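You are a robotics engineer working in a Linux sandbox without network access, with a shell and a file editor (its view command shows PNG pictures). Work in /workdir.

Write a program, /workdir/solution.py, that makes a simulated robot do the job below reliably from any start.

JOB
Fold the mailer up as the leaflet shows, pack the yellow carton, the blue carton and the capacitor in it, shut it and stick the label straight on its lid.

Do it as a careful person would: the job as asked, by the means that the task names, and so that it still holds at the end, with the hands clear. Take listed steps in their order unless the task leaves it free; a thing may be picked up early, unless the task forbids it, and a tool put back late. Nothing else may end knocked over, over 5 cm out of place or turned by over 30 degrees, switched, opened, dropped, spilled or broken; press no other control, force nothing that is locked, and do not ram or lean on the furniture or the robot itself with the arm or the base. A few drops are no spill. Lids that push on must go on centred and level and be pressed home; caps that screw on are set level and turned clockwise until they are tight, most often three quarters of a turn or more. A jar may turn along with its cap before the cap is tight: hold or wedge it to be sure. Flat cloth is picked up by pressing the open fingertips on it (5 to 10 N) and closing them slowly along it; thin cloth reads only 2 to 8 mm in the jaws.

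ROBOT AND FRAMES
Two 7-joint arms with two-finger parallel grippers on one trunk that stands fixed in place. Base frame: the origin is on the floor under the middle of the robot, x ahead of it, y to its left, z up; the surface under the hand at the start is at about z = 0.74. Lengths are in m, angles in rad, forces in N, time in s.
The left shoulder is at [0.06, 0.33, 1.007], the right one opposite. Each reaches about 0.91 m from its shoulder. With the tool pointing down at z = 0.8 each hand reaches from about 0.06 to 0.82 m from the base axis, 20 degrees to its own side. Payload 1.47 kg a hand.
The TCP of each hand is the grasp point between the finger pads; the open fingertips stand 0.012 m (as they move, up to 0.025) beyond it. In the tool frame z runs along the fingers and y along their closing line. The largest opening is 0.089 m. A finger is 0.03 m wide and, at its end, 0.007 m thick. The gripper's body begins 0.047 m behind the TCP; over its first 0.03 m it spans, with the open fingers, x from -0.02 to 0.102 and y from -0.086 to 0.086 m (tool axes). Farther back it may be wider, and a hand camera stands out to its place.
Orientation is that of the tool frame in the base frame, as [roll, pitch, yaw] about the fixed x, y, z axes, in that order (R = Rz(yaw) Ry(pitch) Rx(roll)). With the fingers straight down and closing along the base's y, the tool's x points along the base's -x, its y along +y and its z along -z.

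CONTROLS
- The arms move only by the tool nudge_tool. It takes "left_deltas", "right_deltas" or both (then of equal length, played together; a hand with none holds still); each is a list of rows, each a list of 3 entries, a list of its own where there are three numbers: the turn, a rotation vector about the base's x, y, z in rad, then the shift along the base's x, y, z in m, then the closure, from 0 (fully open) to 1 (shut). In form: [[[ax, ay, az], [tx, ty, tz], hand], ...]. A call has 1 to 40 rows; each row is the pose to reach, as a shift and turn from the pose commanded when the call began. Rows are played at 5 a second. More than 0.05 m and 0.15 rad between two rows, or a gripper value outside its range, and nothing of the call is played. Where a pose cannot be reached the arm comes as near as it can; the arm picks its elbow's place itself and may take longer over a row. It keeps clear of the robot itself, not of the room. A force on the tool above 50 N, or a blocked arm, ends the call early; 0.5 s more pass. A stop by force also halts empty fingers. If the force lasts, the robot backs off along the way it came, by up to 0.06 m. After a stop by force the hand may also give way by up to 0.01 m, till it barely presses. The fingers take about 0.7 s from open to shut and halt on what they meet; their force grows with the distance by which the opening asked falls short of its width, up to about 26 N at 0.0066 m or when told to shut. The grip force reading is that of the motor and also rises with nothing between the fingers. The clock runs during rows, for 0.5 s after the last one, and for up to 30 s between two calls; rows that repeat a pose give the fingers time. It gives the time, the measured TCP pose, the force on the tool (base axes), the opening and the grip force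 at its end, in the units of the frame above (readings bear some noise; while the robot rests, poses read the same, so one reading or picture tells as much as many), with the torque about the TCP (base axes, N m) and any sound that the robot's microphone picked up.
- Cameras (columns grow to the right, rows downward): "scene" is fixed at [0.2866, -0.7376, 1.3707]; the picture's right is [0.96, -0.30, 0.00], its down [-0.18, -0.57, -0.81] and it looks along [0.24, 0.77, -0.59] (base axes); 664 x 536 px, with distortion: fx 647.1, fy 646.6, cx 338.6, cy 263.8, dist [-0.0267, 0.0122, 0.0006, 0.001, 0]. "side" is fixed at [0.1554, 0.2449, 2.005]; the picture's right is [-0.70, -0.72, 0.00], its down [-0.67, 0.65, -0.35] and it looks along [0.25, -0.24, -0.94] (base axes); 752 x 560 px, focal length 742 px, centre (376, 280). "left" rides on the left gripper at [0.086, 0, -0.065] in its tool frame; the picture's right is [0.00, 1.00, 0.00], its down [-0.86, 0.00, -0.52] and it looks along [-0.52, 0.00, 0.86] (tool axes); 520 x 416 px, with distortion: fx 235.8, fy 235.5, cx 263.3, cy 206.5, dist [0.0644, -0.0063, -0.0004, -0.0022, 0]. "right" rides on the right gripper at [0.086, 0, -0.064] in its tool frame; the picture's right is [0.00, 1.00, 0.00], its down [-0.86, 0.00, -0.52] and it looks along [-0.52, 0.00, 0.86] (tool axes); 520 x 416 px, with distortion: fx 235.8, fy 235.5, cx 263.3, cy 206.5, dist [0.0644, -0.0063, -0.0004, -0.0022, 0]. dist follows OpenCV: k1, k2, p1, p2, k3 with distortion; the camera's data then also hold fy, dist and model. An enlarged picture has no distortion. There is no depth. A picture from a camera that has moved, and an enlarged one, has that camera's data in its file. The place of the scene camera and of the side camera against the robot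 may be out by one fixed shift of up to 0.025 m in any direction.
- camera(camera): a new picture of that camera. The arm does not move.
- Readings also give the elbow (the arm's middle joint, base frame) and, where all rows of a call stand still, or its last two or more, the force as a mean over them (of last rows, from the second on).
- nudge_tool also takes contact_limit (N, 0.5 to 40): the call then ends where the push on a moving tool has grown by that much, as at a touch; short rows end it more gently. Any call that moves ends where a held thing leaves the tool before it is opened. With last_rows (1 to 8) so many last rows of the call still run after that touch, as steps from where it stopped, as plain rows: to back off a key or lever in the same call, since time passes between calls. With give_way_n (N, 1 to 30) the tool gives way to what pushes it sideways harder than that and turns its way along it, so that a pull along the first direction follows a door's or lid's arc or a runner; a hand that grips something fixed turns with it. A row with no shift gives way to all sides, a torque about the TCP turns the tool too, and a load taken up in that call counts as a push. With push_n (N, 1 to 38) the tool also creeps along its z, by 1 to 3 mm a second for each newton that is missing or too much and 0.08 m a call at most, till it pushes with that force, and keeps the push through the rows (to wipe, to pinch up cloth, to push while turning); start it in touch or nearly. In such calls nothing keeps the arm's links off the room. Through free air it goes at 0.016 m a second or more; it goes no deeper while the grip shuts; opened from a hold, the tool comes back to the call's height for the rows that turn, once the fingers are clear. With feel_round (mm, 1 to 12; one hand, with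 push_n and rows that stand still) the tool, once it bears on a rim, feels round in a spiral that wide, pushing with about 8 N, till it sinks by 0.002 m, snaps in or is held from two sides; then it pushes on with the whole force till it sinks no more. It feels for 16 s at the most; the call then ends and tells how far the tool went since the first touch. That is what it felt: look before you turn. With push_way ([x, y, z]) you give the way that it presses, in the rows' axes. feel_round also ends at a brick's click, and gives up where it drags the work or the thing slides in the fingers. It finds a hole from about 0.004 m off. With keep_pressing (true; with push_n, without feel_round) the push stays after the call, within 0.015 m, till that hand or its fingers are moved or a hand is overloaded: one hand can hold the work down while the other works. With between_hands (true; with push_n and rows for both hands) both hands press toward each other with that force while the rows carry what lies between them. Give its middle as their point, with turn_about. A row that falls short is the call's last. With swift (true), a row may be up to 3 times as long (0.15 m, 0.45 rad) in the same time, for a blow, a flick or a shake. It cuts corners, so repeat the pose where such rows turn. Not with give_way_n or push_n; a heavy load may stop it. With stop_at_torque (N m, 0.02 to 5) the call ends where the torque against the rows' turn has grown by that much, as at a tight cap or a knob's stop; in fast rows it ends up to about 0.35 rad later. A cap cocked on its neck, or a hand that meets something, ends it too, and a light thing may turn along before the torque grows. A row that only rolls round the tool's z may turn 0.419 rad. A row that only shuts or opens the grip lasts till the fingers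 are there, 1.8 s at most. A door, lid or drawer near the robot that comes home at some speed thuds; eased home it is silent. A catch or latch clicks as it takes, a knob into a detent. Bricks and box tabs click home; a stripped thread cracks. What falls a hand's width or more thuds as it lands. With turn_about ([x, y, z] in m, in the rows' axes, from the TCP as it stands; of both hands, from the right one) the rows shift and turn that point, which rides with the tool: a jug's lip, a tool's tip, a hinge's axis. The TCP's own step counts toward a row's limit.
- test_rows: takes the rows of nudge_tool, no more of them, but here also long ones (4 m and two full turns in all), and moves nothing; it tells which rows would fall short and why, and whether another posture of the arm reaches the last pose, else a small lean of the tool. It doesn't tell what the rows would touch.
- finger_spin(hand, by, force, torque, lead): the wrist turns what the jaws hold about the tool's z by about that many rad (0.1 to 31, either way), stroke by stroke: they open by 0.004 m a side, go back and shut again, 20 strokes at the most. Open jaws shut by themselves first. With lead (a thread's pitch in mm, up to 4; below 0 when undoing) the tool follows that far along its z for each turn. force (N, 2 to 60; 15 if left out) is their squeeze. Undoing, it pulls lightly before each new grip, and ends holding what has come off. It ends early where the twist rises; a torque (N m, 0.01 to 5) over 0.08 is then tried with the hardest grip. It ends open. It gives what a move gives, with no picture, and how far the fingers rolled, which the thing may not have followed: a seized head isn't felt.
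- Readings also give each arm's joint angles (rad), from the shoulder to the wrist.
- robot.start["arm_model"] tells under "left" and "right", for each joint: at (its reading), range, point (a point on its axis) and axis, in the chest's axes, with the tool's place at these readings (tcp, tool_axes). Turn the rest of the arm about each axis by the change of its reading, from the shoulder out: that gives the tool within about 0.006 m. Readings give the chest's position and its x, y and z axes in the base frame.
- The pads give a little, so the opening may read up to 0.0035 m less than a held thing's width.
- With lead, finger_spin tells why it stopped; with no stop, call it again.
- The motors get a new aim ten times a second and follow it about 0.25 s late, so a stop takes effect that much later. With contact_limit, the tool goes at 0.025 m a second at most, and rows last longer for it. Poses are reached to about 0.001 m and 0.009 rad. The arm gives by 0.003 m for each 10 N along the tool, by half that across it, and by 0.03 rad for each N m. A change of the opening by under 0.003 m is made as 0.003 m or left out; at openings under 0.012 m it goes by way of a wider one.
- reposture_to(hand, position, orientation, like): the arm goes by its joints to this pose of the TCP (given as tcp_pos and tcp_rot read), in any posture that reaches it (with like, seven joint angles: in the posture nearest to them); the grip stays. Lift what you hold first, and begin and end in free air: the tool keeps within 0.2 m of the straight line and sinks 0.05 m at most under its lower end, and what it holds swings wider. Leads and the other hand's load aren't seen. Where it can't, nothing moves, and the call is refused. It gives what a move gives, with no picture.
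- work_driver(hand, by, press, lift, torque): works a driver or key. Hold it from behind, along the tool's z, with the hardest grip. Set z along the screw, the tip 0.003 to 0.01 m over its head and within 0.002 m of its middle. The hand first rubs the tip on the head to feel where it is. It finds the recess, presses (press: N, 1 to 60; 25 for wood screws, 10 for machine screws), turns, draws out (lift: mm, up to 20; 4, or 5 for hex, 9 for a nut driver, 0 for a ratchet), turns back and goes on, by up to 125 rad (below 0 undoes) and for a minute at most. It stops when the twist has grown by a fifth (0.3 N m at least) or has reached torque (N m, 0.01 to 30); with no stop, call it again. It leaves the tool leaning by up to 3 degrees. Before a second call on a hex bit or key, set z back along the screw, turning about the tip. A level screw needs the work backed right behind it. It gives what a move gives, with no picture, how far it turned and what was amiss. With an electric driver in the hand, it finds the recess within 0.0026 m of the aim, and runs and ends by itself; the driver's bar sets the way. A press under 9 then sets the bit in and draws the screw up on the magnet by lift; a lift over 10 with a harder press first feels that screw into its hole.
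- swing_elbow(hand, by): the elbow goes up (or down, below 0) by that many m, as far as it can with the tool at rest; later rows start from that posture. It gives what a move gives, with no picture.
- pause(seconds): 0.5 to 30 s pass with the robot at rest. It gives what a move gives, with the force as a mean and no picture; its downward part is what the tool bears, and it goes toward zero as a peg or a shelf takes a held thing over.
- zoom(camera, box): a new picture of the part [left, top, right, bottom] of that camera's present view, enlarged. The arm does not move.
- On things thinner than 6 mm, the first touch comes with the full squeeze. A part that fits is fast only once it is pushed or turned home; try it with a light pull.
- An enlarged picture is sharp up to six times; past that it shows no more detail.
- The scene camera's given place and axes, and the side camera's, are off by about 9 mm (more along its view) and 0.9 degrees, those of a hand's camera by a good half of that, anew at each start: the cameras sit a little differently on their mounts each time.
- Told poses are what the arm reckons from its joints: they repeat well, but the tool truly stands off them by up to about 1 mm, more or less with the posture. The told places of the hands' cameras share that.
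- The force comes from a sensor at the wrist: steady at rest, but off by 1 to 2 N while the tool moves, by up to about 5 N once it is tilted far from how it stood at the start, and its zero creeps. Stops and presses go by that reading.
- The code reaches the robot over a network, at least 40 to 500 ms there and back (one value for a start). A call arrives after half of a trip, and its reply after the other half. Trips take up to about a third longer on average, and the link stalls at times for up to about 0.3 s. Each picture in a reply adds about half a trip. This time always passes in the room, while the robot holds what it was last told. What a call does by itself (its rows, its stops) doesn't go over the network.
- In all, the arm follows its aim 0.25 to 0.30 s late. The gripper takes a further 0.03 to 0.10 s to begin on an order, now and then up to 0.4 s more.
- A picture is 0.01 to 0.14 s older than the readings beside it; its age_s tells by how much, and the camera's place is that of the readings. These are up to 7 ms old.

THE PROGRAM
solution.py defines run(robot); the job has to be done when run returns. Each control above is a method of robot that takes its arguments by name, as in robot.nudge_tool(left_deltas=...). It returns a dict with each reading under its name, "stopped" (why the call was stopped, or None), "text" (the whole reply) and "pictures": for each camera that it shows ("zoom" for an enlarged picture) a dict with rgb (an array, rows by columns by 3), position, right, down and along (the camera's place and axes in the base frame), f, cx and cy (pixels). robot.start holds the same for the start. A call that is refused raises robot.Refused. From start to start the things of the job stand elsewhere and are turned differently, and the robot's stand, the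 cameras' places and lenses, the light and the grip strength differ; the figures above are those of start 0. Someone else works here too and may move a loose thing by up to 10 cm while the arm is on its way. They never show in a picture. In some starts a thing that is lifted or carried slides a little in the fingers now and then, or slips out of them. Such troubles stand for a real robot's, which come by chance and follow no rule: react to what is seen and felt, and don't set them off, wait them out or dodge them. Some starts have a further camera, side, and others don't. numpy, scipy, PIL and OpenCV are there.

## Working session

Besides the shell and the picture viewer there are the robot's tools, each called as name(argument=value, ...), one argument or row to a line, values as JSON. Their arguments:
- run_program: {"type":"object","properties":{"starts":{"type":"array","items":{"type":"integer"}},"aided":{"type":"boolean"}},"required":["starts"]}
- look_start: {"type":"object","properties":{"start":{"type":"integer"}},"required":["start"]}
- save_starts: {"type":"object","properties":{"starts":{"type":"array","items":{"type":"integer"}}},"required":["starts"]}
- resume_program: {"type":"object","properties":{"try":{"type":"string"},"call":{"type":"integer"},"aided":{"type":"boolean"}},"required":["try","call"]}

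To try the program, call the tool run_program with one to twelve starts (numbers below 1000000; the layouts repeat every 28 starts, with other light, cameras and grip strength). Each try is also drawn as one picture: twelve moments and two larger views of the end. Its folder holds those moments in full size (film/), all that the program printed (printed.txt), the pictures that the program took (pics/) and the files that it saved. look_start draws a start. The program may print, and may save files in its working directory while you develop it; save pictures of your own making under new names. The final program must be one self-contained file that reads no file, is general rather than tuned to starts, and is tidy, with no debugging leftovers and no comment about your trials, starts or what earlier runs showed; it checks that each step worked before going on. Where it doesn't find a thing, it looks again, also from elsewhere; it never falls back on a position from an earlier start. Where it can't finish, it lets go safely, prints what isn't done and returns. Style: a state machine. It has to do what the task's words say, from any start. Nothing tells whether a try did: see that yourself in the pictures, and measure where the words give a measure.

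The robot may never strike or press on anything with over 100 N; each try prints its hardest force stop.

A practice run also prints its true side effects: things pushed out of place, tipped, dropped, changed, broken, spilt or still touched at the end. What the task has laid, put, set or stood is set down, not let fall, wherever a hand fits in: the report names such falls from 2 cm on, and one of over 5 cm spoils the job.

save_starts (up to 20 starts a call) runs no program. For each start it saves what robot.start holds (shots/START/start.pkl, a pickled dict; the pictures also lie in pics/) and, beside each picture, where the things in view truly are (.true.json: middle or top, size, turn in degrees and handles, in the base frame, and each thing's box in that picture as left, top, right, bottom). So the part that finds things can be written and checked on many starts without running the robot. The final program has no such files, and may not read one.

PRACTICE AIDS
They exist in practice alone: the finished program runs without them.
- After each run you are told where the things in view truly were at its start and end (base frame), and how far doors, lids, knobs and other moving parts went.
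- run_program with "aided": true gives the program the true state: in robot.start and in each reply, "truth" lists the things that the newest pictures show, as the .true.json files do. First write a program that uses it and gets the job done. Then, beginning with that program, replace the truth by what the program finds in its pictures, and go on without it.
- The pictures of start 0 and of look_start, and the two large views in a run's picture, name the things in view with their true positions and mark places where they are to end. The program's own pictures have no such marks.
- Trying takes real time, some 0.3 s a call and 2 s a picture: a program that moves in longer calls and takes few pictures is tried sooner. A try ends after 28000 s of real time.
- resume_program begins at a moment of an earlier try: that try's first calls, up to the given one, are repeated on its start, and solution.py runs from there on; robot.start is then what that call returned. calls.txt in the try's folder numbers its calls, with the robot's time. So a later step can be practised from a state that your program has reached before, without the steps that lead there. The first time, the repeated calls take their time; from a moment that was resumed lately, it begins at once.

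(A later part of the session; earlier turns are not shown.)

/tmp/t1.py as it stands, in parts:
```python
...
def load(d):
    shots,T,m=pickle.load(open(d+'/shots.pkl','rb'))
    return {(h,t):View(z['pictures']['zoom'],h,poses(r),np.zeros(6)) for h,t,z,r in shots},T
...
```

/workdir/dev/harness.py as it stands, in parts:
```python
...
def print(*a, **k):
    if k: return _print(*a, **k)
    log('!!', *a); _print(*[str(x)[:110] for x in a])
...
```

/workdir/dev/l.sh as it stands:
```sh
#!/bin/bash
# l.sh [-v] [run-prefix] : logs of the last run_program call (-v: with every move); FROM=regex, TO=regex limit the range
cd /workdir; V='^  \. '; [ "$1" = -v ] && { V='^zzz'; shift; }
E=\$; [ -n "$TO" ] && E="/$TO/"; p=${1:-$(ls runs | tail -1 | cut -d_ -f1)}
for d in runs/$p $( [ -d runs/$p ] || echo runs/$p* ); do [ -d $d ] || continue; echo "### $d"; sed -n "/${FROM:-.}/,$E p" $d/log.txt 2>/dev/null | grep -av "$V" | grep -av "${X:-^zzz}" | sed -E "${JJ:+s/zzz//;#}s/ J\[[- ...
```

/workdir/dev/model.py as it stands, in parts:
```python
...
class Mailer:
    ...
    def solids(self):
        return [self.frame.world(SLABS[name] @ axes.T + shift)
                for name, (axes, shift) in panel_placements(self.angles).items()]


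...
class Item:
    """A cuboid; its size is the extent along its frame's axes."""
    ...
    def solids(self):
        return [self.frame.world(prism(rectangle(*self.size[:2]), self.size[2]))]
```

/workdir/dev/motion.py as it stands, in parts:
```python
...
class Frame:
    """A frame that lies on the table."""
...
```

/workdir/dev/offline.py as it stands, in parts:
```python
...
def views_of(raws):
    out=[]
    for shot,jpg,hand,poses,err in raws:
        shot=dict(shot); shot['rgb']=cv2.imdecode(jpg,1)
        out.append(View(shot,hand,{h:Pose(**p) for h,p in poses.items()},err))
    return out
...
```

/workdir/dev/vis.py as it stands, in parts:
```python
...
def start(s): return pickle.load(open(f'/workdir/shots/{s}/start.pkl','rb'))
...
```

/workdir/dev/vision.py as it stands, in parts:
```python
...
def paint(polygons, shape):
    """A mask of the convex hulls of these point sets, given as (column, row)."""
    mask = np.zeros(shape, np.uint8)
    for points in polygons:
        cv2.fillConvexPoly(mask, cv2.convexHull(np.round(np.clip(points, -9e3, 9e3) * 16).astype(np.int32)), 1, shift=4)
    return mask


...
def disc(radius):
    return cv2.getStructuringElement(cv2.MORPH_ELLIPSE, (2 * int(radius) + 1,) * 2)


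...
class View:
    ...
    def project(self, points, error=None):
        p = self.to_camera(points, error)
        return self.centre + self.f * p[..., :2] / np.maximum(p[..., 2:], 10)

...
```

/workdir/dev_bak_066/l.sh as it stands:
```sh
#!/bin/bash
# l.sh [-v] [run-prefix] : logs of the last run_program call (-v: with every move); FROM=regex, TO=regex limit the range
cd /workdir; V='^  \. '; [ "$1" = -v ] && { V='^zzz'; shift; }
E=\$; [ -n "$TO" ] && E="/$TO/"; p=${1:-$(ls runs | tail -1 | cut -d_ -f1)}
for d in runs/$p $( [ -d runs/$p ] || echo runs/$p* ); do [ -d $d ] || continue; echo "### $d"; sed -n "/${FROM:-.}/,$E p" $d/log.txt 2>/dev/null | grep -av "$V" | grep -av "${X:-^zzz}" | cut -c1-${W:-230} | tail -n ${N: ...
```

View /workdir/v/m.png

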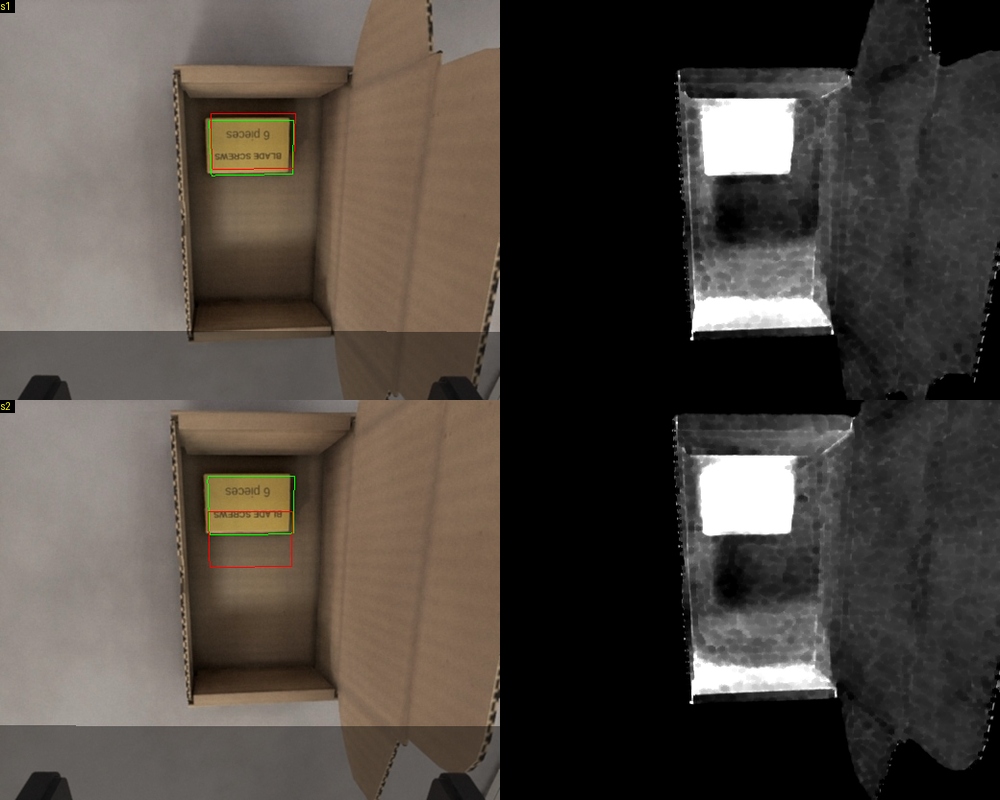

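```bash
cd /workdir && cat > /tmp/t3.py <<'E'
exec(open('/workdir/dev/offline.py').read().split("if __name__")[0])
import glob
for f in sorted(glob.glob('/workdir/runs/06[07]*/d*_item.pkl')+glob.glob('/workdir/runs/05[78]*/d*_item.pkl')):
    D=pickle.load(open(f,'rb'))
    if D['name']!='yellow carton' or len(D['views'])>1 or 'yellow carton' not in D['T']: continue
    v=views_of(D['views'])[0]; t=D['T']['yellow carton']; m=D['T']['mailer']
    it=Item(Frame(1000*t['centre'][0],1000*t['centre'][1],t['yaw'],1000*t['foot_top_z'][0]),ITEMS['yellow carton'])
    M=paint([v.project(it.solids()[0])],v.shape); ins=cv2.erode(M,disc(6))>0
    if ins.sum()<50: continue
    ring=(cv2.dilate(M,disc(40))-cv2.dilate(M,disc(8)))>0
    q=lambda a,k:' '.join('%.2f'%x for x in np.percentile(a[k],[5,50,95]))
    print(f[14:-9],'in' if t['foot_top_z'][0]>.742 else '  ','Y warm',q(v.warm,ins),'green',q(v.green,ins),'br',q(v.bright,ins),'| ring warm',q(v.warm,ring),'green',q(v.green,ring),'br',q(v.bright,ring))
E
python3 /tmp/t3.py
```

```text
057_start0/d0187    Y warm 0.57 0.67 0.72 green 0.38 0.47 0.51 br 0.80 1.12 1.17 | ring warm -0.07 0.02 0.05 green -0.03 0.00 0.05 br 0.79 0.91 1.00
057_start0/d0200 in Y warm 0.61 0.70 0.81 green 0.34 0.44 0.55 br 0.72 0.93 1.05 | ring warm 0.11 0.32 0.46 green -0.00 0.07 0.11 br 0.33 0.68 0.87
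067_start1/d0210    Y warm 0.40 0.53 0.70 green 0.26 0.36 0.45 br 0.75 1.18 1.26 | ring warm -0.01 0.01 0.05 green -0.02 0.01 0.02 br 0.70 0.96 1.03
067_start1/d0224 in Y warm 0.59 0.69 0.76 green 0.25 0.37 0.45 br 0.66 0.85 0.98 | ring warm 0.28 0.35 0.58 green -0.00 0.05 0.10 br 0.21 0.60 0.81
067_start12/d0043    Y warm 0.39 0.59 0.72 green 0.25 0.39 0.46 br 0.64 1.23 1.34 | ring warm -0.00 0.01 0.05 green -0.03 0.00 0.01 br 0.75 0.90 1.05
067_start12/d0259    Y warm 0.40 0.60 0.73 green 0.25 0.40 0.48 br 0.64 1.21 1.32 | ring warm -0.01 0.01 0.07 green -0.03 0.00 0.03 br 0.69 0.89 1.01
067_start12/d0275 in Y warm 0.62 0.70 0.77 green 0.37 0.44 0.48 br 0.65 0.81 0.89 | ring warm 0.11 0.34 0.51 green 0.01 0.07 0.12 br 0.23 0.55 0.80
067_start12/d0284 in Y warm 0.61 0.70 0.77 green 0.35 0.44 0.49 br 0.61 0.79 0.87 | ring warm 0.07 0.34 0.41 green 0.00 0.07 0.11 br 0.27 0.53 0.77
067_start12/d0293 in Y warm 0.62 0.73 0.88 green 0.35 0.44 0.55 br 0.54 0.72 0.82 | ring warm 0.09 0.35 0.40 green -0.01 0.06 0.10 br 0.30 0.54 0.77
067_start21/d0017    Y warm 0.62 0.74 0.81 green 0.42 0.53 0.57 br 0.80 1.12 1.16 | ring warm -0.01 0.01 0.04 green -0.01 0.00 0.03 br 0.75 0.91 1.00
067_start3/d0017    Y warm 0.58 0.73 0.78 green 0.39 0.51 0.55 br 0.83 1.15 1.18 | ring warm -0.01 0.02 0.06 green -0.03 0.00 0.02 br 0.79 0.94 1.02
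067_start3/d0215    Y warm 0.55 0.73 0.77 green 0.35 0.50 0.54 br 0.79 1.15 1.19 | ring warm -0.01 0.01 0.04 green -0.02 0.00 0.03 br 0.80 0.97 1.07
067_start3/d0228 in Y warm 0.61 0.68 0.77 green 0.34 0.41 0.49 br 0.71 0.85 0.95 | ring warm 0.12 0.31 0.39 green 0.01 0.07 0.11 br 0.33 0.64 0.85
067_start9/d0017    Y warm 0.58 0.69 0.75 green 0.39 0.50 0.54 br 0.76 1.16 1.19 | ring warm -0.01 0.01 0.05 green -0.03 0.00 0.02 br 0.64 0.98 1.07
```

```bash
cd /workdir && JJ=1 FROM='== survey' TO='item 82' W=260 dev/l.sh -v 067_start9 | grep -av 'put_down\|fetch\|rise\|view_from'; python3 dev/show.py runs/067_start9/d0075_item.pkl t
```

```text
### runs/067_start9
== survey call 2 t0 real1 J [-42,-15,-3,125,-1,69,136] [83,-21,-50,120,-17,74,-141]
  . repo 3 l 0 [-42,-15,-3,125,-1,69,136] [23,-25,-1,119,-1,86,-158] 7.1s
  . repo 4 r 0 [83,-21,-50,120,-17,74,-141] [23,-25,-1,119,-0,86,-158] 2.0s
  . 5 t10 overview l [-199.8,-129.9,350.5] [-0.3,0.1,-0.1] g0.0 J[24,-27,-1,117,2,95,-156] r [199.4,-130.4,350.8] [-0.3,-0.1,-0.2] g0.0 J[24,-26,-1,117,2,95,-157] | M [-134.4,-193.8,-158] 
  . 8 t13 overview l [-200.1,90.3,329.9] [-0.1,0.1,0] g0.0 J[21,-1,-5,100,-3,72,-163] r [200,89.9,329.7] [-0.1,0.1,-0.4] g0.0 J[21,-1,-5,100,-3,72,-163] | M [-134.4,-193.8,-158] 
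  cal sup 0.88 err [0.1,0.7,-0.6] [-1.1,-5.9,8.6,-0.7,-0.8,0] [-2.3,0.2,-4.1,-0.2,-0.2,0.2]
  item 13 yell sup 0.00 err [-1.7,0.9,0.7]
  item 13 blue sup 0.00 err [-0.7,0.6,-0.1]
  item 13 capa sup 0.00 err [8.8,-6.3,-88.1]
  item 15 labe sup 1.00 err [1.2,-0.6,-0.5]
== align call 15 t25 real21 J [-32,-35,39,131,21,78,86] [-41,-3,43,131,-13,36,76] place [568,70,-84] edge 484.00
  item 17 yell sup 0.81 err [-1.3,-0.1,0.1]
  item 26 blue sup 0.75 err [-0.9,-0.6,-0.3]
  . 34 t66 drag l [182.1,-20.3,6.1] [0.4,0,0.4] g0.0 J[-14,41,33,109,-50,21,122] r [-181.2,20,6.4] [0.1,0.3,0.3] g0.0 J[-17,49,29,93,-43,25,114] | 
  . 35 t71 drag l [201.5,85.8,3.6] [1.6,-3.2,9.3] g0.0 J[-13,32,37,122,-43,27,125] r [-120,-90,3.8] [-2.3,2.8,8.2] g0.0 J[1,69,27,55,-38,40,110] | M [24.9,-27.6,25.6] 
  . 36 t72 drag l [201.9,90.2,29.3] [0.5,0.1,0.1] g0.0 J[-16,28,41,123,-38,30,121] r [-116.9,-89,28.3] [-0.1,0,0.1] g0.0 J[1,66,28,56,-37,42,110] | M [25.6,-27,25.6] 
  . 37 t74 drag l [201.8,91.3,153.2] [0.4,-0.1,0.2] g0.0 J[-29,13,57,119,-17,44,105] r [-114.2,-60.6,152.6] [-0,0.2,0.1] g0.0 J[-3,49,31,67,-31,49,109] | M [25.6,-27,25.6] 
  look 40 lr sup 0.95 err [0.2,0.9,0.1] moved [-13.9,-6.4,-9.9]
  . 41 t85 drag l [50.7,-84.5,6.1] [0.5,0.1,0.5] g0.0 J[-6,52,31,89,-46,28,117] r [98,168.5,4.7] [0.3,-0,0.2] g0.0 J[-6,28,35,124,-37,27,125] | 
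  . 42 t91 drag l [142.7,5.3,4.2] [-0.2,-3.8,8] g0.0 J[-5,35,30,115,-46,22,127] r [-53.5,170.6,3.4] [3.2,1.4,7.8] g0.0 J[-16,34,29,117,-37,20,109] | M [15.6,-21.3,41.9] 
  . 43 t92 drag l [145.6,9.6,29.2] [0.4,-0.1,0.5] g0.0 J[-8,32,34,116,-41,25,123] r [-54.5,171.8,31.3] [0.2,-0.2,0.2] g0.0 J[-18,31,33,118,-33,23,106] | M [16.6,-20.2,41.9] 
  . 44 t95 drag l [145.1,8.8,153.3] [0.6,0,0.6] g0.0 J[-19,19,48,114,-24,39,111] r [-55.6,171.6,153.1] [0.3,0.1,0.5] g0.0 J[-29,18,46,114,-18,38,95] | M [16.6,-20.2,41.9] 
  look 47 lr sup 0.96 err [0.6,-0.5,-0] moved [-17.5,13.1,-19.7]
  . 48 t107 drag l [-104,-77.9,6.2] [0.4,-0.3,0.4] g0.0 J[-0,63,30,67,-41,37,111] r [104.2,77.7,6.2] [0.3,-0.2,0.1] g0.0 J[-5,34,31,117,-44,23,125] | 
  . 49 t116 drag l [176.3,-157.6,0.6] [-3.5,-0.6,9.1] g0.0 J[-18,25,37,130,-30,29,114] r [24.6,54.5,3.8] [1.5,3.7,8.9] g0.0 J[3,43,23,103,-45,19,126] | M [-42,-51.5,23] 
  . 50 t117 drag l [181.8,-157.6,26.6] [0.4,0,0.4] g0.0 J[-21,20,41,131,-25,33,110] r [27.8,52.1,30] [0.4,0,-0.1] g0.0 J[1,39,26,104,-42,22,123] | M [-42.4,-52.5,23] 
  . 51 t119 drag l [181.6,-157,153.2] [0.3,0,0.3] g0.0 J[-28,1,49,125,-1,50,93] r [27.6,52.5,152.7] [0.1,-0.3,0.2] g0.0 J[-7,28,38,102,-30,36,112] | M [-42.4,-52.5,23] 
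  look 54 lr sup 0.10 err [91.3,25.1,43.1] moved [46,49.4,-23.3]
  look 57 lr sup 0.98 err [0.8,-0.2,-0] moved [-13.4,122.2,-66.5]
  look 60 lr sup 0.96 err [0.2,-0.3,-0.2] moved [-0.6,-0.1,-0.1]
  . 61 t136 drag l [-104.8,-78.1,5.8] [0.2,-0.5,0.7] g0.0 J[-10,54,26,84,-36,28,107] r [98.1,168.7,5.9] [0.3,-0.4,0.2] g0.0 J[-5,41,23,106,-42,18,120] | 
  . 62 t144 drag l [145.3,-163.1,0.6] [-4.1,1.5,9.7] g0.0 J[-13,23,31,131,-25,28,112] r [21.3,128.4,3.9] [2.7,1.9,8] g0.0 J[5,52,22,85,-38,27,118] | M [-30.7,-46.9,17.2] 
  . 63 t145 drag l [150.5,-166.3,26] [-0.1,-0.2,0.4] g0.0 J[-15,18,35,131,-20,32,108] r [22.7,126.6,30.8] [0.1,-0.6,0] g0.0 J[4,49,24,85,-36,30,116] | M [-31.4,-47.7,17.2] 
  . 64 t147 drag l [150.1,-165.5,153.2] [0.1,-0.1,0.5] g0.0 J[-20,1,40,125,-1,51,95] r [23.2,125.5,152.8] [0.3,-0.3,0.2] g0.0 J[0,39,30,83,-29,43,111] | M [-31.4,-47.7,17.2] 
  look 67 lr sup 0.07 err [77.1,-17.6,24.6] moved [-39.6,53,-21.3]
  look 70 lr sup 0.97 err [0.5,0.3,-0.1] moved [-80.1,120.5,-45.9]
  look 73 lr sup 0.96 err [-0,0.2,-0.1] moved [-0.5,-0.2,-0]
  item 75 capa sup 0.11 err [5.2,-10,54.6]
  item 80 capa sup 0.67 err [0,0.8,0.4]
  item 82 capa sup 0.55 err [-2.3,-1.1,2]
16:38:44
[751.  311.1  61.2] 0.12403100775193798 {'name': 'capacitor', 'centre': [0.757, 0.304, 0.749], 'size': [0.047, 0.03, 0.019], 'yaw': -167.0, 'tilt': 0, 'foot_top_z': [0.74, 0.759]}
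```

View /workdir/v/show.png

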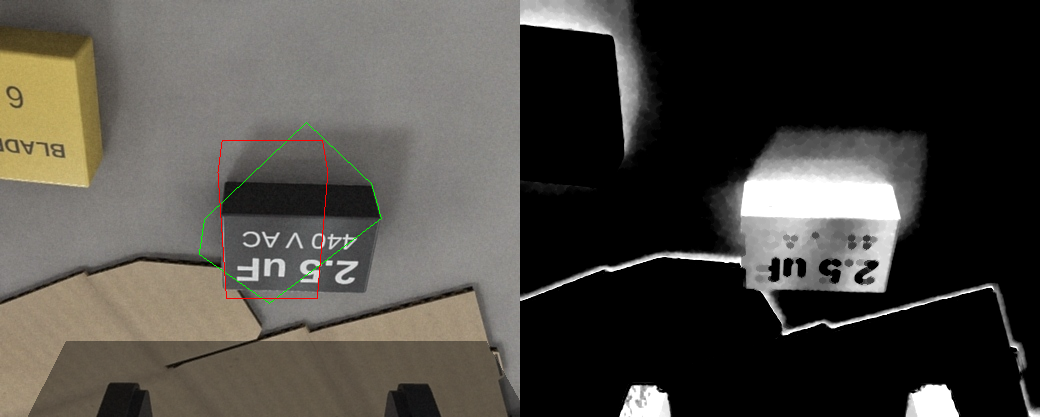

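```bash
cd /workdir && JJ=1 FROM='== peel' W=420 dev/l.sh -v 067_start1; JJ=1 FROM='== tuck' TO='== peel' W=260 dev/l.sh -v 067_start3 | grep -av 'back_out\|rise\|rest'
```

```text
### runs/067_start1
== peel call 325 t850 real1378 J [72,-19,-45,129,-4,46,119] [42,-14,-17,129,10,46,109]
  . 326 t855 view_from l [-223,-92.9,260] [-0.4,-0.1,1.1] g0.0 J[63,-26,-40,126,-17,75,120] r [211.4,133.2,182.5] [-0.3,-0.5,0.3] g88.7 J[41,15,-27,112,-9,37,73] | 
  item 327 labe sup 1.00 err [1.1,-0.4,-0.3]
  . 328 t859 peel_label r [237,-81.6,259.9] [-0.1,0.1,0.4] g30.4 J[74,-30,-48,125,-23,77,-75] | LAB [235.6,184.3,76] yaw22 tilt 0 
  . 330 t863 peel_label r [266,115.2,100.6] [-0.4,-0.4,1.6] g30.4 J[144,-41,-148,144,-22,-59,-111] | LAB [235.6,184.3,76] yaw22 tilt 0 
  . 331 t865 peel_label r [246.1,162.1,79.6] [-0.3,-0.2,1.5] g30.4 J[146,-50,-145,134,-18,-55,-116] | LAB [235.6,184.3,76] yaw22 tilt 0 
  . 332 t869 peel_label r [246.2,163.8,78.3] [-0.5,-0.3,2.3] g0.3 J[146,-50,-145,133,-18,-55,-116] | LAB [236.7,181.3,81] yaw22 tilt 40 
  . 333 t873 peel_label r [245.8,164,135.6] [-0.4,-0.3,1.5] g0.3 J[143,-39,-141,137,-17,-49,-111] | LAB [236.7,181.3,123] yaw22 tilt 47 
  . 334 t874 peel_label r [246.1,163.7,185.8] [-0.4,-0,1.3] g0.3 J[138,-30,-136,139,-17,-43,-105] | LAB [236.7,180.3,173] yaw22 tilt 46 
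== stick call 334 t874 real1403 J [63,-25,-40,126,-17,75,120] [138,-30,-136,139,-17,-43,-105]
  * 335 t877 stick_label r [62.9,12.2,154.9] [-0.1,-0.2,1] g0.3 J[175,-58,-112,133,45,-95,-136] | LAB [59.2,31.1,142] yaw4 tilt 47 right hand : row 12 (row 12: joint 1, 6 at its end (1 is at the shoulder); short by 0.013 m and 0.017 rad)
!! stick: right hand out of reach, approached as far as the arm can: row 12 (row 12: joint 1, 6 at its end (1 is at the shoulder); short by 0.013 m and 0.017 rad)
== end call 335 t877 real1408
16:39:08
### runs/067_start3
== tuck call 327 t842 real1261 J [48,-8,-22,122,12,48,106] [76,19,-45,139,4,10,-146]
  . 328 t843 ease r [80.5,-17.4,42.2] [-0.3,-0.1,-0.6] g9.6 J[76,19,-45,139,3,11,-147] | M [-1.8,-0.7,-0] 
  . 333 t853 pin l [-239.3,-97,259.7] [0.1,0,0.3] g0.0 J[43,-16,-23,122,-7,72,109] r [61.5,-52.8,62.5] [-0.1,0.3,-0.4] g0.0 J[140,-17,-118,144,-52,8,-108] | M [-1.8,-0.7,-0] 
  . 334 t856 bear r [61.9,-53.4,58.4] [0.8,0.7,10.9] g0.0 J[144,-16,-123,144,-56,6,-105] | M [-1.8,-0.7,-0] 
  . 335 t858 view_from l [-101.8,-32.2,258.6] [-0.4,0.7,0.1] g0.0 J[47,-8,-21,122,12,47,106] r [61.9,-53.7,58.3] [0.3,-0.5,12.8] g0.0 J[144,-16,-123,144,-56,6,-105] | M [-1.8,-0.7,-0] 
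  look 336 l sup 0.95 err [1.5,0.7,0.3] moved [-0.2,0,0.2]
  . 337 t860 fold_tuck l [-239.8,-95.6,259.6] [0.4,0.2,0.6] g49.9 J[43,-16,-24,123,-6,72,109] r [62,-54,58.3] [0.1,0.2,12.4] g0.0 J[144,-16,-123,144,-56,6,-105] | M [-1.5,-0.7,-0.3] 
  . repo 338 l -1 [43,-16,-24,123,-6,72,109] [-56,-33,59,121,28,79,80] 2.7s
  . 339 t866 fold_tuck l [-30.2,54.2,185.5] [0.1,0.2,0] g49.9 J[-113,-49,120,70,41,85,99] r [62.1,-54,58.3] [-0.9,1,9.9] g0.0 J[144,-16,-122,144,-56,6,-105] | M [-1.5,-0.7,-0.3] 
  . 340 t867 fold_tuck l [-29.9,53.9,184.9] [-0,0.4,0.3] g2.9 J[-113,-49,119,70,41,86,99] r [62.2,-54.5,58.4] [-0.7,0.6,10.1] g0.0 J[144,-16,-122,144,-56,6,-105] | M [-1.5,-0.7,-0.3] 
  . 341 t872 fold_tuck l [-29.5,46.8,163.8] [-1.4,-1.3,0.6] g2.9 J[-77,-61,125,128,57,-36,110] r [62.1,-54,58.1] [-0.1,0.9,11.6] g0.0 J[144,-16,-123,144,-57,6,-104] | tuck=87 lid=-6 M [-1.6,1.3,-0.3] 
  . 343 t878 fold_tuck l [-29.8,35.5,176.5] [-0.4,0.9,-0.1] g2.9 J[-66,-48,105,126,52,7,97] r [62.2,-54.4,57.9] [-0,0.3,11.5] g0.0 J[144,-16,-123,144,-57,6,-104] | tuck=50 lid=0 M [-1.6,1.3,-0.3] 
  . 344 t879 fold_tuck l [-29.5,35.3,177] [-1.4,0.4,-0.6] g40.0 J[-66,-48,105,126,52,7,97] r [62.1,-54.4,57.9] [-0.2,0.2,11.3] g0.0 J[144,-16,-123,144,-57,6,-104] | M [-1.6,1.3,-0.3] 
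  . 345 t881 fold_tuck l [-29.9,-2,239.8] [-1.3,0.6,-0.6] g40.0 J[-50,-50,88,130,48,18,100] r [62.1,-54.4,57.9] [-0.9,1.4,9] g0.0 J[144,-16,-123,144,-57,6,-104] | M [-1.6,1.3,-0.3] 
  . 346 t884 view_from l [-102.3,-31.9,259.2] [0.1,0.7,0.3] g0.0 J[-48,-20,66,120,39,56,87] r [62.2,-54.1,57.9] [0.5,1.3,10] g0.0 J[144,-16,-123,144,-57,6,-104] | M [-1.6,1.3,-0.3] 
  look 347 l sup 0.96 err [1.8,0,-0.2] tuck=46/49 moved [0.2,1.3,-0.5]
== shut call 347 t884 real1316 J [-48,-20,66,120,39,56,87] [144,-16,-123,144,-57,6,-104]
  . 348 t889 shut_lid l [-38,84.1,192.7] [-0.1,0.1,0.4] g88.8 J[-120,-49,127,65,37,83,100] r [62.3,-54.9,57.6] [0.2,0.3,11.6] g0.0 J[144,-16,-123,144,-57,6,-104] | M [-1.8,-0,0.2] 
  . 349 t891 shut_lid l [-38.5,49.6,144.3] [-0.9,-0.7,5.2] g88.8 J[-111,-46,124,81,39,73,97] r [62.3,-55,57.5] [0.2,0.3,11.3] g0.0 J[144,-16,-123,144,-57,6,-104] | tuck=107 lid=11 M [-1.8,-0,0.2] 
  . 350 t892 shut_lid l [-38.2,25.5,131.9] [0.3,-0.1,2.8] g31.6 J[-106,-42,123,89,37,70,98] r [62.3,-55.2,57.5] [0.2,0.2,11.6] g0.0 J[144,-16,-123,144,-57,6,-104] | tuck=128 lid=8 M [-1.8,-0,0.2] 
  * 351 t895 shut_lid l [-38.2,7.5,122.4] [0.1,1.1,1.5] g31.2 J[-99,-39,120,98,36,63,98] r [62.4,-55.2,57.5] [0.8,-1,10.8] g0.0 J[144,-16,-123,144,-57,6,-104] | lid=22 M [-1.8,-0,0.2] stopped in row 3 (left hand): the held thing left the tool
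!! shut: the lid has jammed
  . 355 t901 ease r [62.4,-55,58.5] [0.5,-0.6,0.4] g0.0 J[142,-17,-120,144,-55,8,-106] | M [-1.9,1,0.2] 
== right wing call 358 t905 real1341 J [-45,-25,52,122,21,75,86] [81,-39,-52,126,-30,81,-122]
  . 359 t910 view_from l [-101.3,-31.7,259] [0.2,0.8,0.2] g0.0 J[-43,-16,62,120,34,54,90] r [102.8,-31.4,258.3] [0.6,0.5,-0.4] g0.0 J[36,-15,-15,129,11,47,107] | M [-1.9,1,0.2] 
  look 361 lr sup 0.77 err [0.5,2.1,0.6] lid=12/9 tuck=70/71 moved [-1.4,3.1,0.8]
  . 362 t912 hold_wall l [-238.8,-98.5,259.9] [-0,0.2,0.5] g34.3 J[-45,-25,52,122,21,76,85] r [221.1,-103.3,260.2] [-0.1,-0.2,-0.2] g0.0 J[31,-21,-16,128,-6,72,111] | M [-0.5,-2.1,-0.6] 
  . repo 363 l 1 [-45,-25,52,122,21,76,85] [89,-32,-59,121,-28,79,-126] 4.9s
  . 364 t920 hold_wall l [-82.6,-19.5,41.1] [-0.7,0.2,0.6] g34.3 J[79,25,-43,131,17,13,-157] r [221.1,-103.3,260.1] [0,-0.5,0] g0.0 J[31,-21,-16,128,-6,72,111] | tuck=82 M [-0.5,-2.1,-0.6] 
  . 365 t922 hold_wall l [-82.5,-19.6,40.7] [-0.4,-0.3,0.2] g9.6 J[79,25,-43,131,17,13,-157] | Lin=93 tuck=71 M [0.4,-2.1,0.4] 
  . 366 t924 bear l [-82.7,-19.3,40.7] [-0.5,0.5,11.9] g9.6 J[78,25,-43,131,17,13,-157] | 
  . 367 t926 view_from l [-82.6,-19.4,40.7] [-0.3,1.1,11.1] g9.6 J[78,25,-43,131,17,13,-157] r [101.7,-33.3,258.1] [0.6,0.6,-0.5] g0.0 J[36,-14,-15,129,11,47,107] | 
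  look 368 r sup 0.81 err [0.3,2.3,-0.6] moved [0.7,1.2,-0.2]
  . 369 t928 swing_flap l [-83.2,-20.9,40.7] [0.1,0.8,10.8] g9.6 J[78,25,-43,131,17,13,-157] r [221,-104.4,259.8] [-0.2,-0.1,0.2] g0.0 J[31,-21,-15,128,-6,72,111] | M [-0.3,-2.3,0.6] 
  . repo 370 r 1 [31,-21,-15,128,-6,72,111] [81,-39,-52,126,-30,81,-122] 5.3s
  . 371 t937 swing_flap l [-83.1,-20.9,40.7] [-1.6,-1.2,12.4] g9.6 J[79,25,-43,131,17,13,-157] r [95.9,72.8,101.7] [1.3,1,-0.4] g0.0 J[128,-59,-106,109,-32,44,-150] | M [-0.3,-2.3,0.6] 
  . 372 t940 swing_flap l [-98.4,-19.8,39.7] [-20.1,-3.9,13.7] g12.7 J[78,24,-43,133,18,12,-157] r [57.7,31.5,97.4] [17.2,0.6,7.5] g0.0 J[158,-19,-143,133,-63,-3,-103] | Ltop=95 Lin=86 M [-10.4,3.7,2.6] 
  . 374 t949 swing_flap l [-84.7,-20,40.5] [-3,-0.8,12.3] g9.6 J[78,25,-43,131,17,13,-157] r [163.9,-0.5,189.8] [0.9,0.6,-0.5] g0.0 J[96,-52,-82,130,-31,45,-148] | Ltop=83 Lin=97 M [-2.3,-1.4,0.6] 
  . 375 t954 view_from l [-84.5,-20,40.5] [-1.8,0.2,11.1] g9.6 J[78,25,-43,131,17,13,-157] r [102.2,-32.2,257.9] [0.7,0.6,-0.2] g0.0 J[32,-13,-12,128,12,47,107] | 
  look 376 r sup 0.85 err [0.2,2.3,-0.7] Rw=92/95 moved [-1.2,0.9,-0.1]
== left wing call 376 t954 real1405 J [78,25,-43,131,17,13,-157] [32,-13,-12,128,12,47,107]
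  . 377 t956 ease l [-82.2,-21.2,40.8] [-1.5,0.6,0.2] g9.6 J[78,25,-43,131,16,13,-156] | M [-0.2,-2.3,0.7] 
  . 382 t964 hold_wall r [223.1,-104.5,259.7] [-0.1,-0.1,-0.2] g33.6 J[28,-21,-13,128,-5,72,110] | M [0.8,-2.2,0.7] 
  . repo 383 r 1 [28,-21,-13,128,-5,72,110] [81,-38,-52,126,-30,81,-122] 5.3s
  . 384 t973 hold_wall r [83.4,-19,41.7] [-0.5,-0,-0.1] g33.6 J[76,20,-45,138,8,11,-151] | M [0.8,-2.2,0.7] 
  . 385 t974 hold_wall r [83.6,-19,41] [-0.2,0.1,-0.3] g9.6 J[76,20,-45,138,8,11,-151] | M [0.8,-2.2,0.7] 
  . 386 t977 bear r [83.5,-18.9,41] [0.5,-0.4,11.8] g9.6 J[75,20,-45,138,8,10,-151] | M [0.9,-2.2,-0.3] 
  . 387 t981 view_from l [-102.1,-31.6,258.4] [-0.1,0.6,0] g0.0 J[47,-6,-21,121,12,48,105] r [83.4,-18.8,40.9] [0.3,0.1,11.9] g9.6 J[75,20,-45,138,8,10,-151] | M [0.9,-2.2,-0.3] 
  look 388 l sup 0.74 err [1.1,2.5,0.6] moved [2,0.3,0.3]
  . 389 t983 swing_flap l [-240.5,-101.8,260.2] [0.2,0,0.2] g0.0 J[45,-15,-25,122,-7,73,109] r [81.3,-19.5,40.9] [0.5,-0.4,12] g9.6 J[75,20,-45,138,8,10,-151] | M [-1.1,-2.5,-0.6] 
  . repo 390 l 1 [45,-15,-25,122,-7,73,109] [89,-33,-59,121,-28,79,-125] 5.4s
  . 391 t993 swing_flap l [-96.6,71.9,103.2] [0.8,1.3,0.2] g0.0 J[139,-61,-109,101,-30,46,-151] r [81.1,-19.5,40.9] [0.2,-0.5,11.8] g9.6 J[75,20,-45,138,8,10,-151] | M [-1.1,-2.5,-0.6] 
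  . 392 t996 swing_flap l [-59,31.4,98.8] [-18.3,-0.6,9.5] g0.0 J[167,-24,-144,127,-57,0,-108] r [96.1,-18.8,39.6] [17.8,-0.4,10.5] g13.2 J[75,19,-45,140,8,9,-150] | Rtop=95 Lin=95 M [8.6,2.3,-2.6] 
  . 394 t1004 swing_flap l [-164.5,-1.5,189.3] [0.1,1.5,-0.1] g0.0 J[109,-49,-88,124,-28,43,-150] r [82.5,-19.3,40.2] [1.6,-0.2,12.7] g9.6 J[75,20,-45,138,7,10,-150] | Rtop=83 Rin=97 tuck=82 M [-0.1,-2.4,-0.6] 
  . 395 t1010 view_from l [-103.3,-31.1,259.2] [0.4,0.7,-0.1] g0.0 J[47,-7,-22,121,13,48,105] r [82.3,-19.3,40.2] [1.8,-0.7,13.2] g9.6 J[75,20,-45,138,7,10,-150] | 
  look 396 l sup 0.72 err [1.5,1.5,0.5] tuck=69/82 Lw=92/96 moved [1.3,0.1,-0.1]
== tuck call 396 t1010 real1478 J [47,-7,-22,121,13,48,105] [75,20,-45,138,7,10,-150]
== shut call 396 t1010 real1478 J [47,-7,-22,121,13,48,105] [75,20,-45,138,7,10,-150]
  . 397 t1012 ease r [80.2,-19.8,41.1] [0,-0.1,-0.1] g9.6 J[75,19,-45,138,7,10,-150] | M [-2.4,-2.6,-0.5] 
  . 402 t1022 pin l [-242.3,-102,260.3] [0.1,0,0] g0.0 J[43,-16,-24,122,-7,72,109] r [61.7,-51.7,62.9] [0.4,0.7,-0.4] g0.0 J[142,-17,-120,144,-49,7,-112] | M [-2.4,-2.6,-0.5] 
  . 403 t1024 bear r [62.2,-52.3,59.3] [0.4,0.9,10.3] g0.0 J[146,-16,-125,144,-52,6,-109] | M [-2.4,-2.6,-0.5] 
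  . 404 t1026 view_from l [-103.6,-30.6,259.5] [-0.1,1,-0.1] g0.0 J[47,-7,-22,121,13,48,105] r [62.2,-52.4,59.2] [1.6,-0.3,13.1] g0.0 J[146,-16,-125,144,-52,5,-109] | M [-2.4,-2.6,-0.5] 
  look 405 l sup 0.77 err [1.6,2.2,0.6] moved [-0.8,-0.4,0.1]
  . 406 t1029 shut_lid l [-242.4,-101.2,260.6] [0.2,0.1,0.1] g88.8 J[43,-16,-24,124,-7,70,109] r [62.8,-52,59.3] [0.3,1.1,9.2] g0.0 J[146,-16,-125,144,-52,6,-109] | M [-1.6,-2.2,-0.6] 
  . repo 407 l -1 [43,-16,-24,124,-7,70,109] [-56,-33,60,122,29,77,80] 2.7s
  . 408 t1035 shut_lid l [-37.8,49.4,173] [0.1,0,0.4] g88.8 J[-110,-47,121,78,40,77,98] r [62.8,-52.3,59.2] [0.2,1.2,9.6] g0.0 J[146,-16,-125,144,-53,6,-109] | M [-1.6,-2.2,-0.6] 
  . 409 t1037 shut_lid l [-37.7,35.6,132.2] [0.3,-0.3,3.1] g88.8 J[-107,-47,121,85,42,72,96] r [62.7,-52.4,59.2] [0,1.5,9.1] g0.0 J[146,-16,-125,144,-53,6,-109] | lid=18 tuck=114 M [-1.6,-2.2,-0.6] 
  . 410 t1038 shut_lid l [-38.5,14.5,122.3] [-0.3,1.1,1.1] g34.0 J[-102,-45,119,91,41,69,96] r [62.7,-52.4,59.1] [1.2,-0.3,11.4] g0.0 J[145,-16,-125,144,-53,6,-109] | tuck=130 lid=15 M [-1.6,-2.2,-0.6] 
  . 411 t1042 shut_lid l [-39,-28.1,79.3] [-2.1,4,1.2] g30.4 J[-69,-43,115,131,54,10,97] r [62.8,-54,59] [0.9,-2.6,10.3] g0.0 J[145,-16,-124,144,-52,6,-109] | tuck=128 lid=65 M [-2.6,-3.2,0.4] 
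  . 412 t1045 shut_lid l [-38.3,-60.7,82.8] [-0.3,4.1,2.9] g88.8 J[-88,-39,117,111,42,56,97] r [63,-53.7,58.8] [2.3,-2.8,12] g0.0 J[145,-16,-124,144,-52,6,-109] | tuck=111 lid=69 M [-3.7,-4.1,2.4] 
  . 413 t1046 ease r [62.2,-52.4,60.9] [1.3,-0.7,-0.5] g0.0 J[143,-17,-121,143,-50,8,-111] | tuck=104 M [-5,-3.8,6.4] 
  . 414 t1047 shut_lid r [82.2,-81.5,80.9] [0.3,0.4,-0.7] g0.0 J[109,-14,-87,151,-44,8,-117] | M [-5,-3.8,6.4] 
  . 418 t1054 shut_lid l [-37.9,-67.4,55.8] [-0.9,3.5,9.8] g90.0 J[-87,-41,119,114,45,52,95] | tuck=88 lid=91 M [-6.5,-8.6,7.4] 
  . 419 t1056 shut_lid l [-38.3,-72,169.8] [0.4,0.4,0.2] g88.8 J[-80,-31,107,109,33,66,103] | M [-6.5,-8.6,7.4] 
  . 420 t1058 view_from l [-240.4,-101.5,260.2] [0,0,-0.1] g0.0 J[-48,-27,54,121,22,76,85] r [219.9,-105.8,260.6] [-0.2,-0.1,-0.1] g0.0 J[79,-38,-52,126,-29,81,-124] | M [-6.5,-8.6,7.4] 
  . repo 421 l 0 [-48,-27,54,121,22,76,85] [11,-14,5,122,1,72,103] 2.0s
  . 422 t1065 view_from l [-103.8,-31,259.2] [-0.2,0.9,-0.2] g0.0 J[16,-6,8,121,18,49,102] r [101.9,-32.6,258.7] [0.4,0.4,-0.4] g0.0 J[33,-13,-13,128,12,47,107] | M [-6.5,-8.6,7.4] 
  look 424 lr sup 0.50 err [0.6,0.9,0.1] lid=91/91 moved [-4.8,-8.4,7.5]
== peel call 424 t1065 real1541 J [16,-6,8,121,18,49,102] [33,-13,-13,128,12,47,107]
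16:39:08
```

```bash
cd /workdir && cat > dev/joints.py <<'E'
"""joints.py RUNPREFIX : joint extremes per state/function/hand"""
import sys,glob,re,collections
R=collections.OrderedDict()
for f in sorted(sum((glob.glob('/workdir/runs/%s*/log.txt'%p) for p in sys.argv[1:]),[])):
    st=''
    for l in open(f,errors='ignore'):
        if l.startswith('=='): st=l[3:].split(' call')[0]
        m=re.match(r'  [.*] \d+ t\d+ (\w+)',l)
        if not m: continue
        for h,j in re.findall(r' ([lr]) \[[^J]*J\[([-\d,]*)\]',l):
            R.setdefault((st,m.group(1),h),[]).append(([int(x) for x in j.split(',')],f.split('start')[1].split('/')[0]))
for k,v in R.items():
    out=[]
    for i,lim in ((0,150),(2,150),(3,162),(4,150),(5,88),(6,160)):
        w=max(v,key=lambda x:abs(x[0][i]))
        if abs(w[0][i])>lim: out.append('j%d=%d(s%s)'%(i+1,w[0][i],w[1]))
    if out: print(*k,*out)
E
python3 dev/joints.py 067; grep -a 'short by' runs/067*/log.txt | sed -E 's/ \[[-0-9.,]*\]//g' | cut -c1-260; cat dev/kin.py; python3 - <<'E'
import pickle
S=pickle.load(open('/workdir/shots/0/start.pkl','rb'))
import numpy as np
for j in S['arm_model']['right']['joints'] if 'joints' in S['arm_model']['right'] else [S['arm_model']['right']]: print(j)
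E
```

```text
survey overview l j6=95(s1) j7=-164(s21)
survey overview r j6=95(s1) j7=-164(s13)
survey view_from r j4=169(s12)
align drag r j4=164(s21)
align view_from l j6=94(s21)
crease start_creases l j4=165(s2)
back fold_back l j1=153(s12)
front fold_front l j7=-163(s1)
right ears swing_flap r j1=175(s12)
left ears swing_flap l j1=162(s3)
left lock roll_side l j7=-170(s1)
left lock bear l j7=-164(s1)
left lock ease l j7=-164(s1)
right lock roll_side r j7=-167(s1)
right lock bear r j7=-162(s3)
right lock ease r j7=-162(s3)
yellow fetch l j1=159(s1)
yellow put_down l j1=161(s1) j7=-169(s12)
yellow push_on l j1=166(s1) j7=-170(s12)
yellow look_inside l j1=154(s1)
blue view_from l j6=106(s3)
capacitor fetch l j6=103(s3)
right wing swing_flap r j1=173(s1) j3=-151(s1)
left wing swing_flap l j1=167(s3)
tuck pin r j1=156(s1)
tuck bear r j1=160(s1)
tuck view_from r j1=160(s1)
tuck fold_tuck r j1=160(s1)
shut shut_lid r j1=161(s1)
shut ease r j1=155(s1)
stick stick_label r j1=175(s1) j6=-95(s1)
align fetch l j1=151(s9) j7=162(s3)
align rise l j1=151(s9) j6=94(s3)
align rest l j6=93(s21)
stick view_from l j6=94(s3)
smooth view_from l j6=93(s3)
runs/067_start1/log.txt:  * 335 t877 stick_label r g0.3 J[175,-58,-112,133,45,-95,-136] | LAB yaw4 tilt 47 right hand : row 12 (row 12: joint 1, 6 at its end (1 is at the shoulder); short by 0.013 m and 0.017 rad)
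runs/067_start1/log.txt:!! stick: right hand out of reach, approached as far as the arm can: row 12 (row 12: joint 1, 6 at its end (1 is at the shoulder); short by 0.013 m and 0.017 rad)
import numpy as np, pickle
from scipy.spatial.transform import Rotation as Rot
def rv(v):
    v=np.asarray(v,float); a=np.linalg.norm(v)
    if a<1e-12: return np.eye(3)
    k=v/a; K=np.array([[0,-k[2],k[1]],[k[2],0,-k[0]],[-k[1],k[0],0]])
    return np.eye(3)+np.sin(a)*K+(1-np.cos(a))*K@K
def logR(R): return Rot.from_matrix(R).as_rotvec()
class Kin:
    def __init__(s,m,chest=(0,0,1.007)):
        s.q0=np.array(m['at']); s.lim=np.array(m['range']); s.P=np.array(m['point'])+chest
        s.A=np.array(m['axis']); s.A/=np.linalg.norm(s.A,axis=1)[:,None]
        s.tcp=np.array(m['tcp'])+chest; s.R0=Rot.from_matrix(np.array(m['tool_axes']).T).as_matrix()
    def fk(s,q):
        R=np.eye(3); t=np.zeros(3); P=[];A=[]
        for i in range(7):
            P.append(R@s.P[i]+t); A.append(R@s.A[i])
            Q=rv(s.A[i]*(q[i]-s.q0[i])); t=t+R@(s.P[i]-Q@s.P[i]); R=R@Q
        return R@s.tcp+t,R@s.R0,np.array(P),np.array(A)
    def ik(s,p,R,q,n=60,qn=None):
        q=np.array(q,float)
        for k in range(n):
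            pp,RR,P,A=s.fk(q)
            e=np.r_[p-pp,0.3*logR(R@RR.T)]
            if np.linalg.norm(e)<1e-4 and (qn is None or k>15): return q,True
            J=np.vstack([np.cross(A,pp-P).T,0.3*A.T])
            Jp=J.T@np.linalg.inv(J@J.T+1e-4*np.eye(6))
            d=Jp@e
            if qn is not None and k<n-10: d+=0.2*(np.eye(7)-Jp@J)@(qn-q)
            m=np.abs(d).max()
            if m>0.3: d*=0.3/m
            q=np.clip(q+d,s.lim[:,0],s.lim[:,1])
        return q,np.linalg.norm(e)<1e-3
if __name__=='__main__':
    d=pickle.load(open('shots/0/start.pkl','rb'))
    for h in ('left','right'):
        K=Kin(d['arm_model'][h]); p,R,P,A=K.fk(np.zeros(7)); print(h,p.round(4),R.round(2),P.round(4),A.round(2),sep='\n')
{'at': [1.38946, -0.61488, -0.77754, 2.05739, -0.41678, 1.55195, -2.42112], 'range': [[-3.05433, 3.05433], [-2.02458, 2.05949], [-3.05433, 3.05433], [-0.05236, 3.15905], [-3.05433, 3.05433], [-1.65806, 3.10669], [-3.05433, 3.05433]], 'point': [[0.06, -0.33, 0.0], [0.06, -0.33, 0.0], [0.0295, -0.4963, 0.2393], [0.0713, -0.4728, 0.2609], [0.3503, -0.2696, 0.3254], [0.3503, -0.2696, 0.3254], [0.4074, -0.2195, 0.2284]], 'axis': [[0.0, 0.0, 1.0], [-0.9836, 0.1803, 0.0], [-0.104, -0.5674, 0.8168], [-0.5976, 0.6921, 0.4047], [0.7513, 0.6597, -0.0186], [-0.6598, 0.7515, -0.0001], [0.0001, 0.0, -1.0]], 'slides': [False, False, False, False, False, False, False], 'tcp': [0.4074, -0.2194, 0.0786], 'tool_axes': [[-1.0, 0.0, -0.0001], [0.0, 1.0, 0.0], [0.0001, 0.0, -1.0]]}
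```

```bash
cd /workdir && python3 dev/show.py runs/067_start3/d0424_mailer.pkl t; grep -a '  look' runs/067_start{1,3,12}/log.txt | awk '$6<0.72' | cut -c1-200
```

```text
[530.6 -26.1 -84.7] 0.6933797909407665 {'lid': 91, 'tuck': 88, 'left wing': 92, 'right wing': 92}
runs/067_start1/log.txt:  look 325 lr sup 0.70 err [0.1,1.3,-0.4] lid=91/91 moved [-2.8,-4.5,2.5]
runs/067_start3/log.txt:  look 424 lr sup 0.50 err [0.6,0.9,0.1] lid=91/91 moved [-4.8,-8.4,7.5]
```

View /workdir/v/show.png

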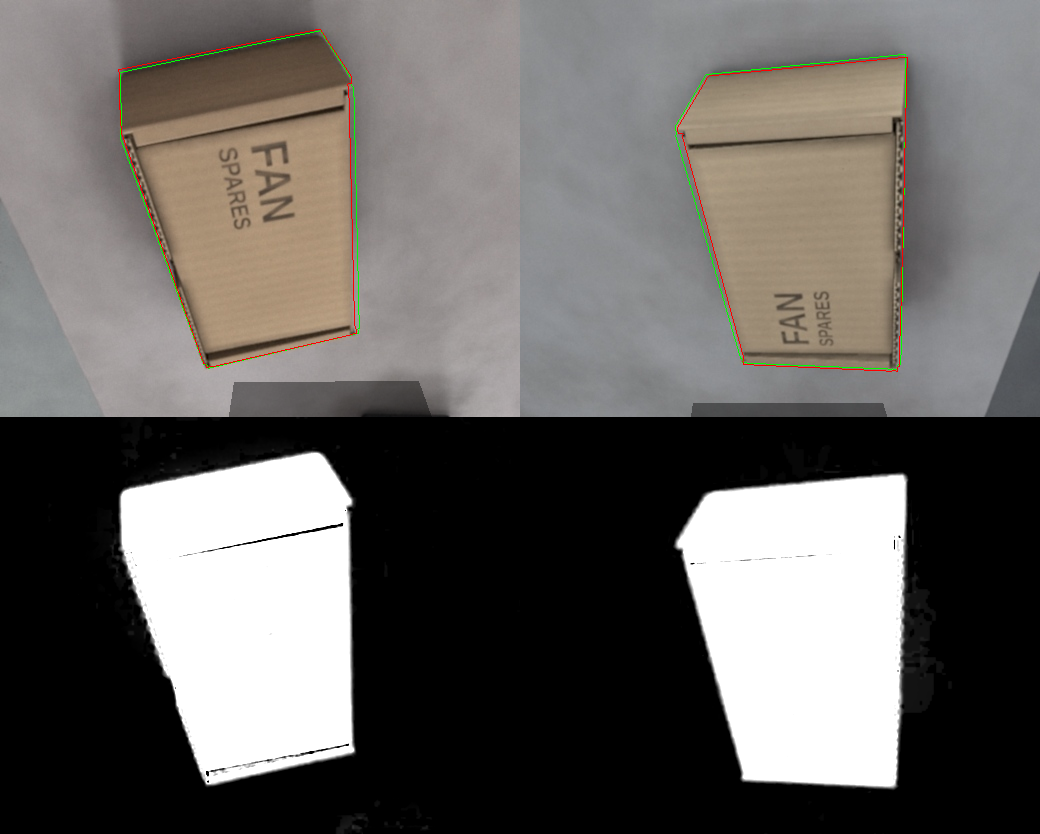

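```bash
cd /workdir && grep -ah '^  \*' runs/0*/log.txt | grep -ao 'stopped in row.*' | sed -E 's/row [0-9]+/row N/; s/(left|right) hand/H/' | sort | uniq -c | sort -rn | head; grep -rah 'left the tool' runs/0[0-4]*/printed.txt | head -3 | cut -c1-500; grep -rah 'changed by as much' runs/0[0-4]*/printed.txt | head -2 | cut -c1-600
```

```text
     11 stopped in row N (H): the force on the tool passed its limit at 50 N (the readings are from after the stop)
      7 stopped in row N (H): the held thing left the tool
      3 stopped in row N (H): the force on the tool changed by as much as was asked; the commanded pose now lies on the row's line, as far along as th
      1 stopped in row N (H): the force on the tool passed its limit at 56 N (the readings are from after the stop)
      1 stopped in row N (H): the force on the tool passed its limit at 54 N (the readings are from after the stop)
```

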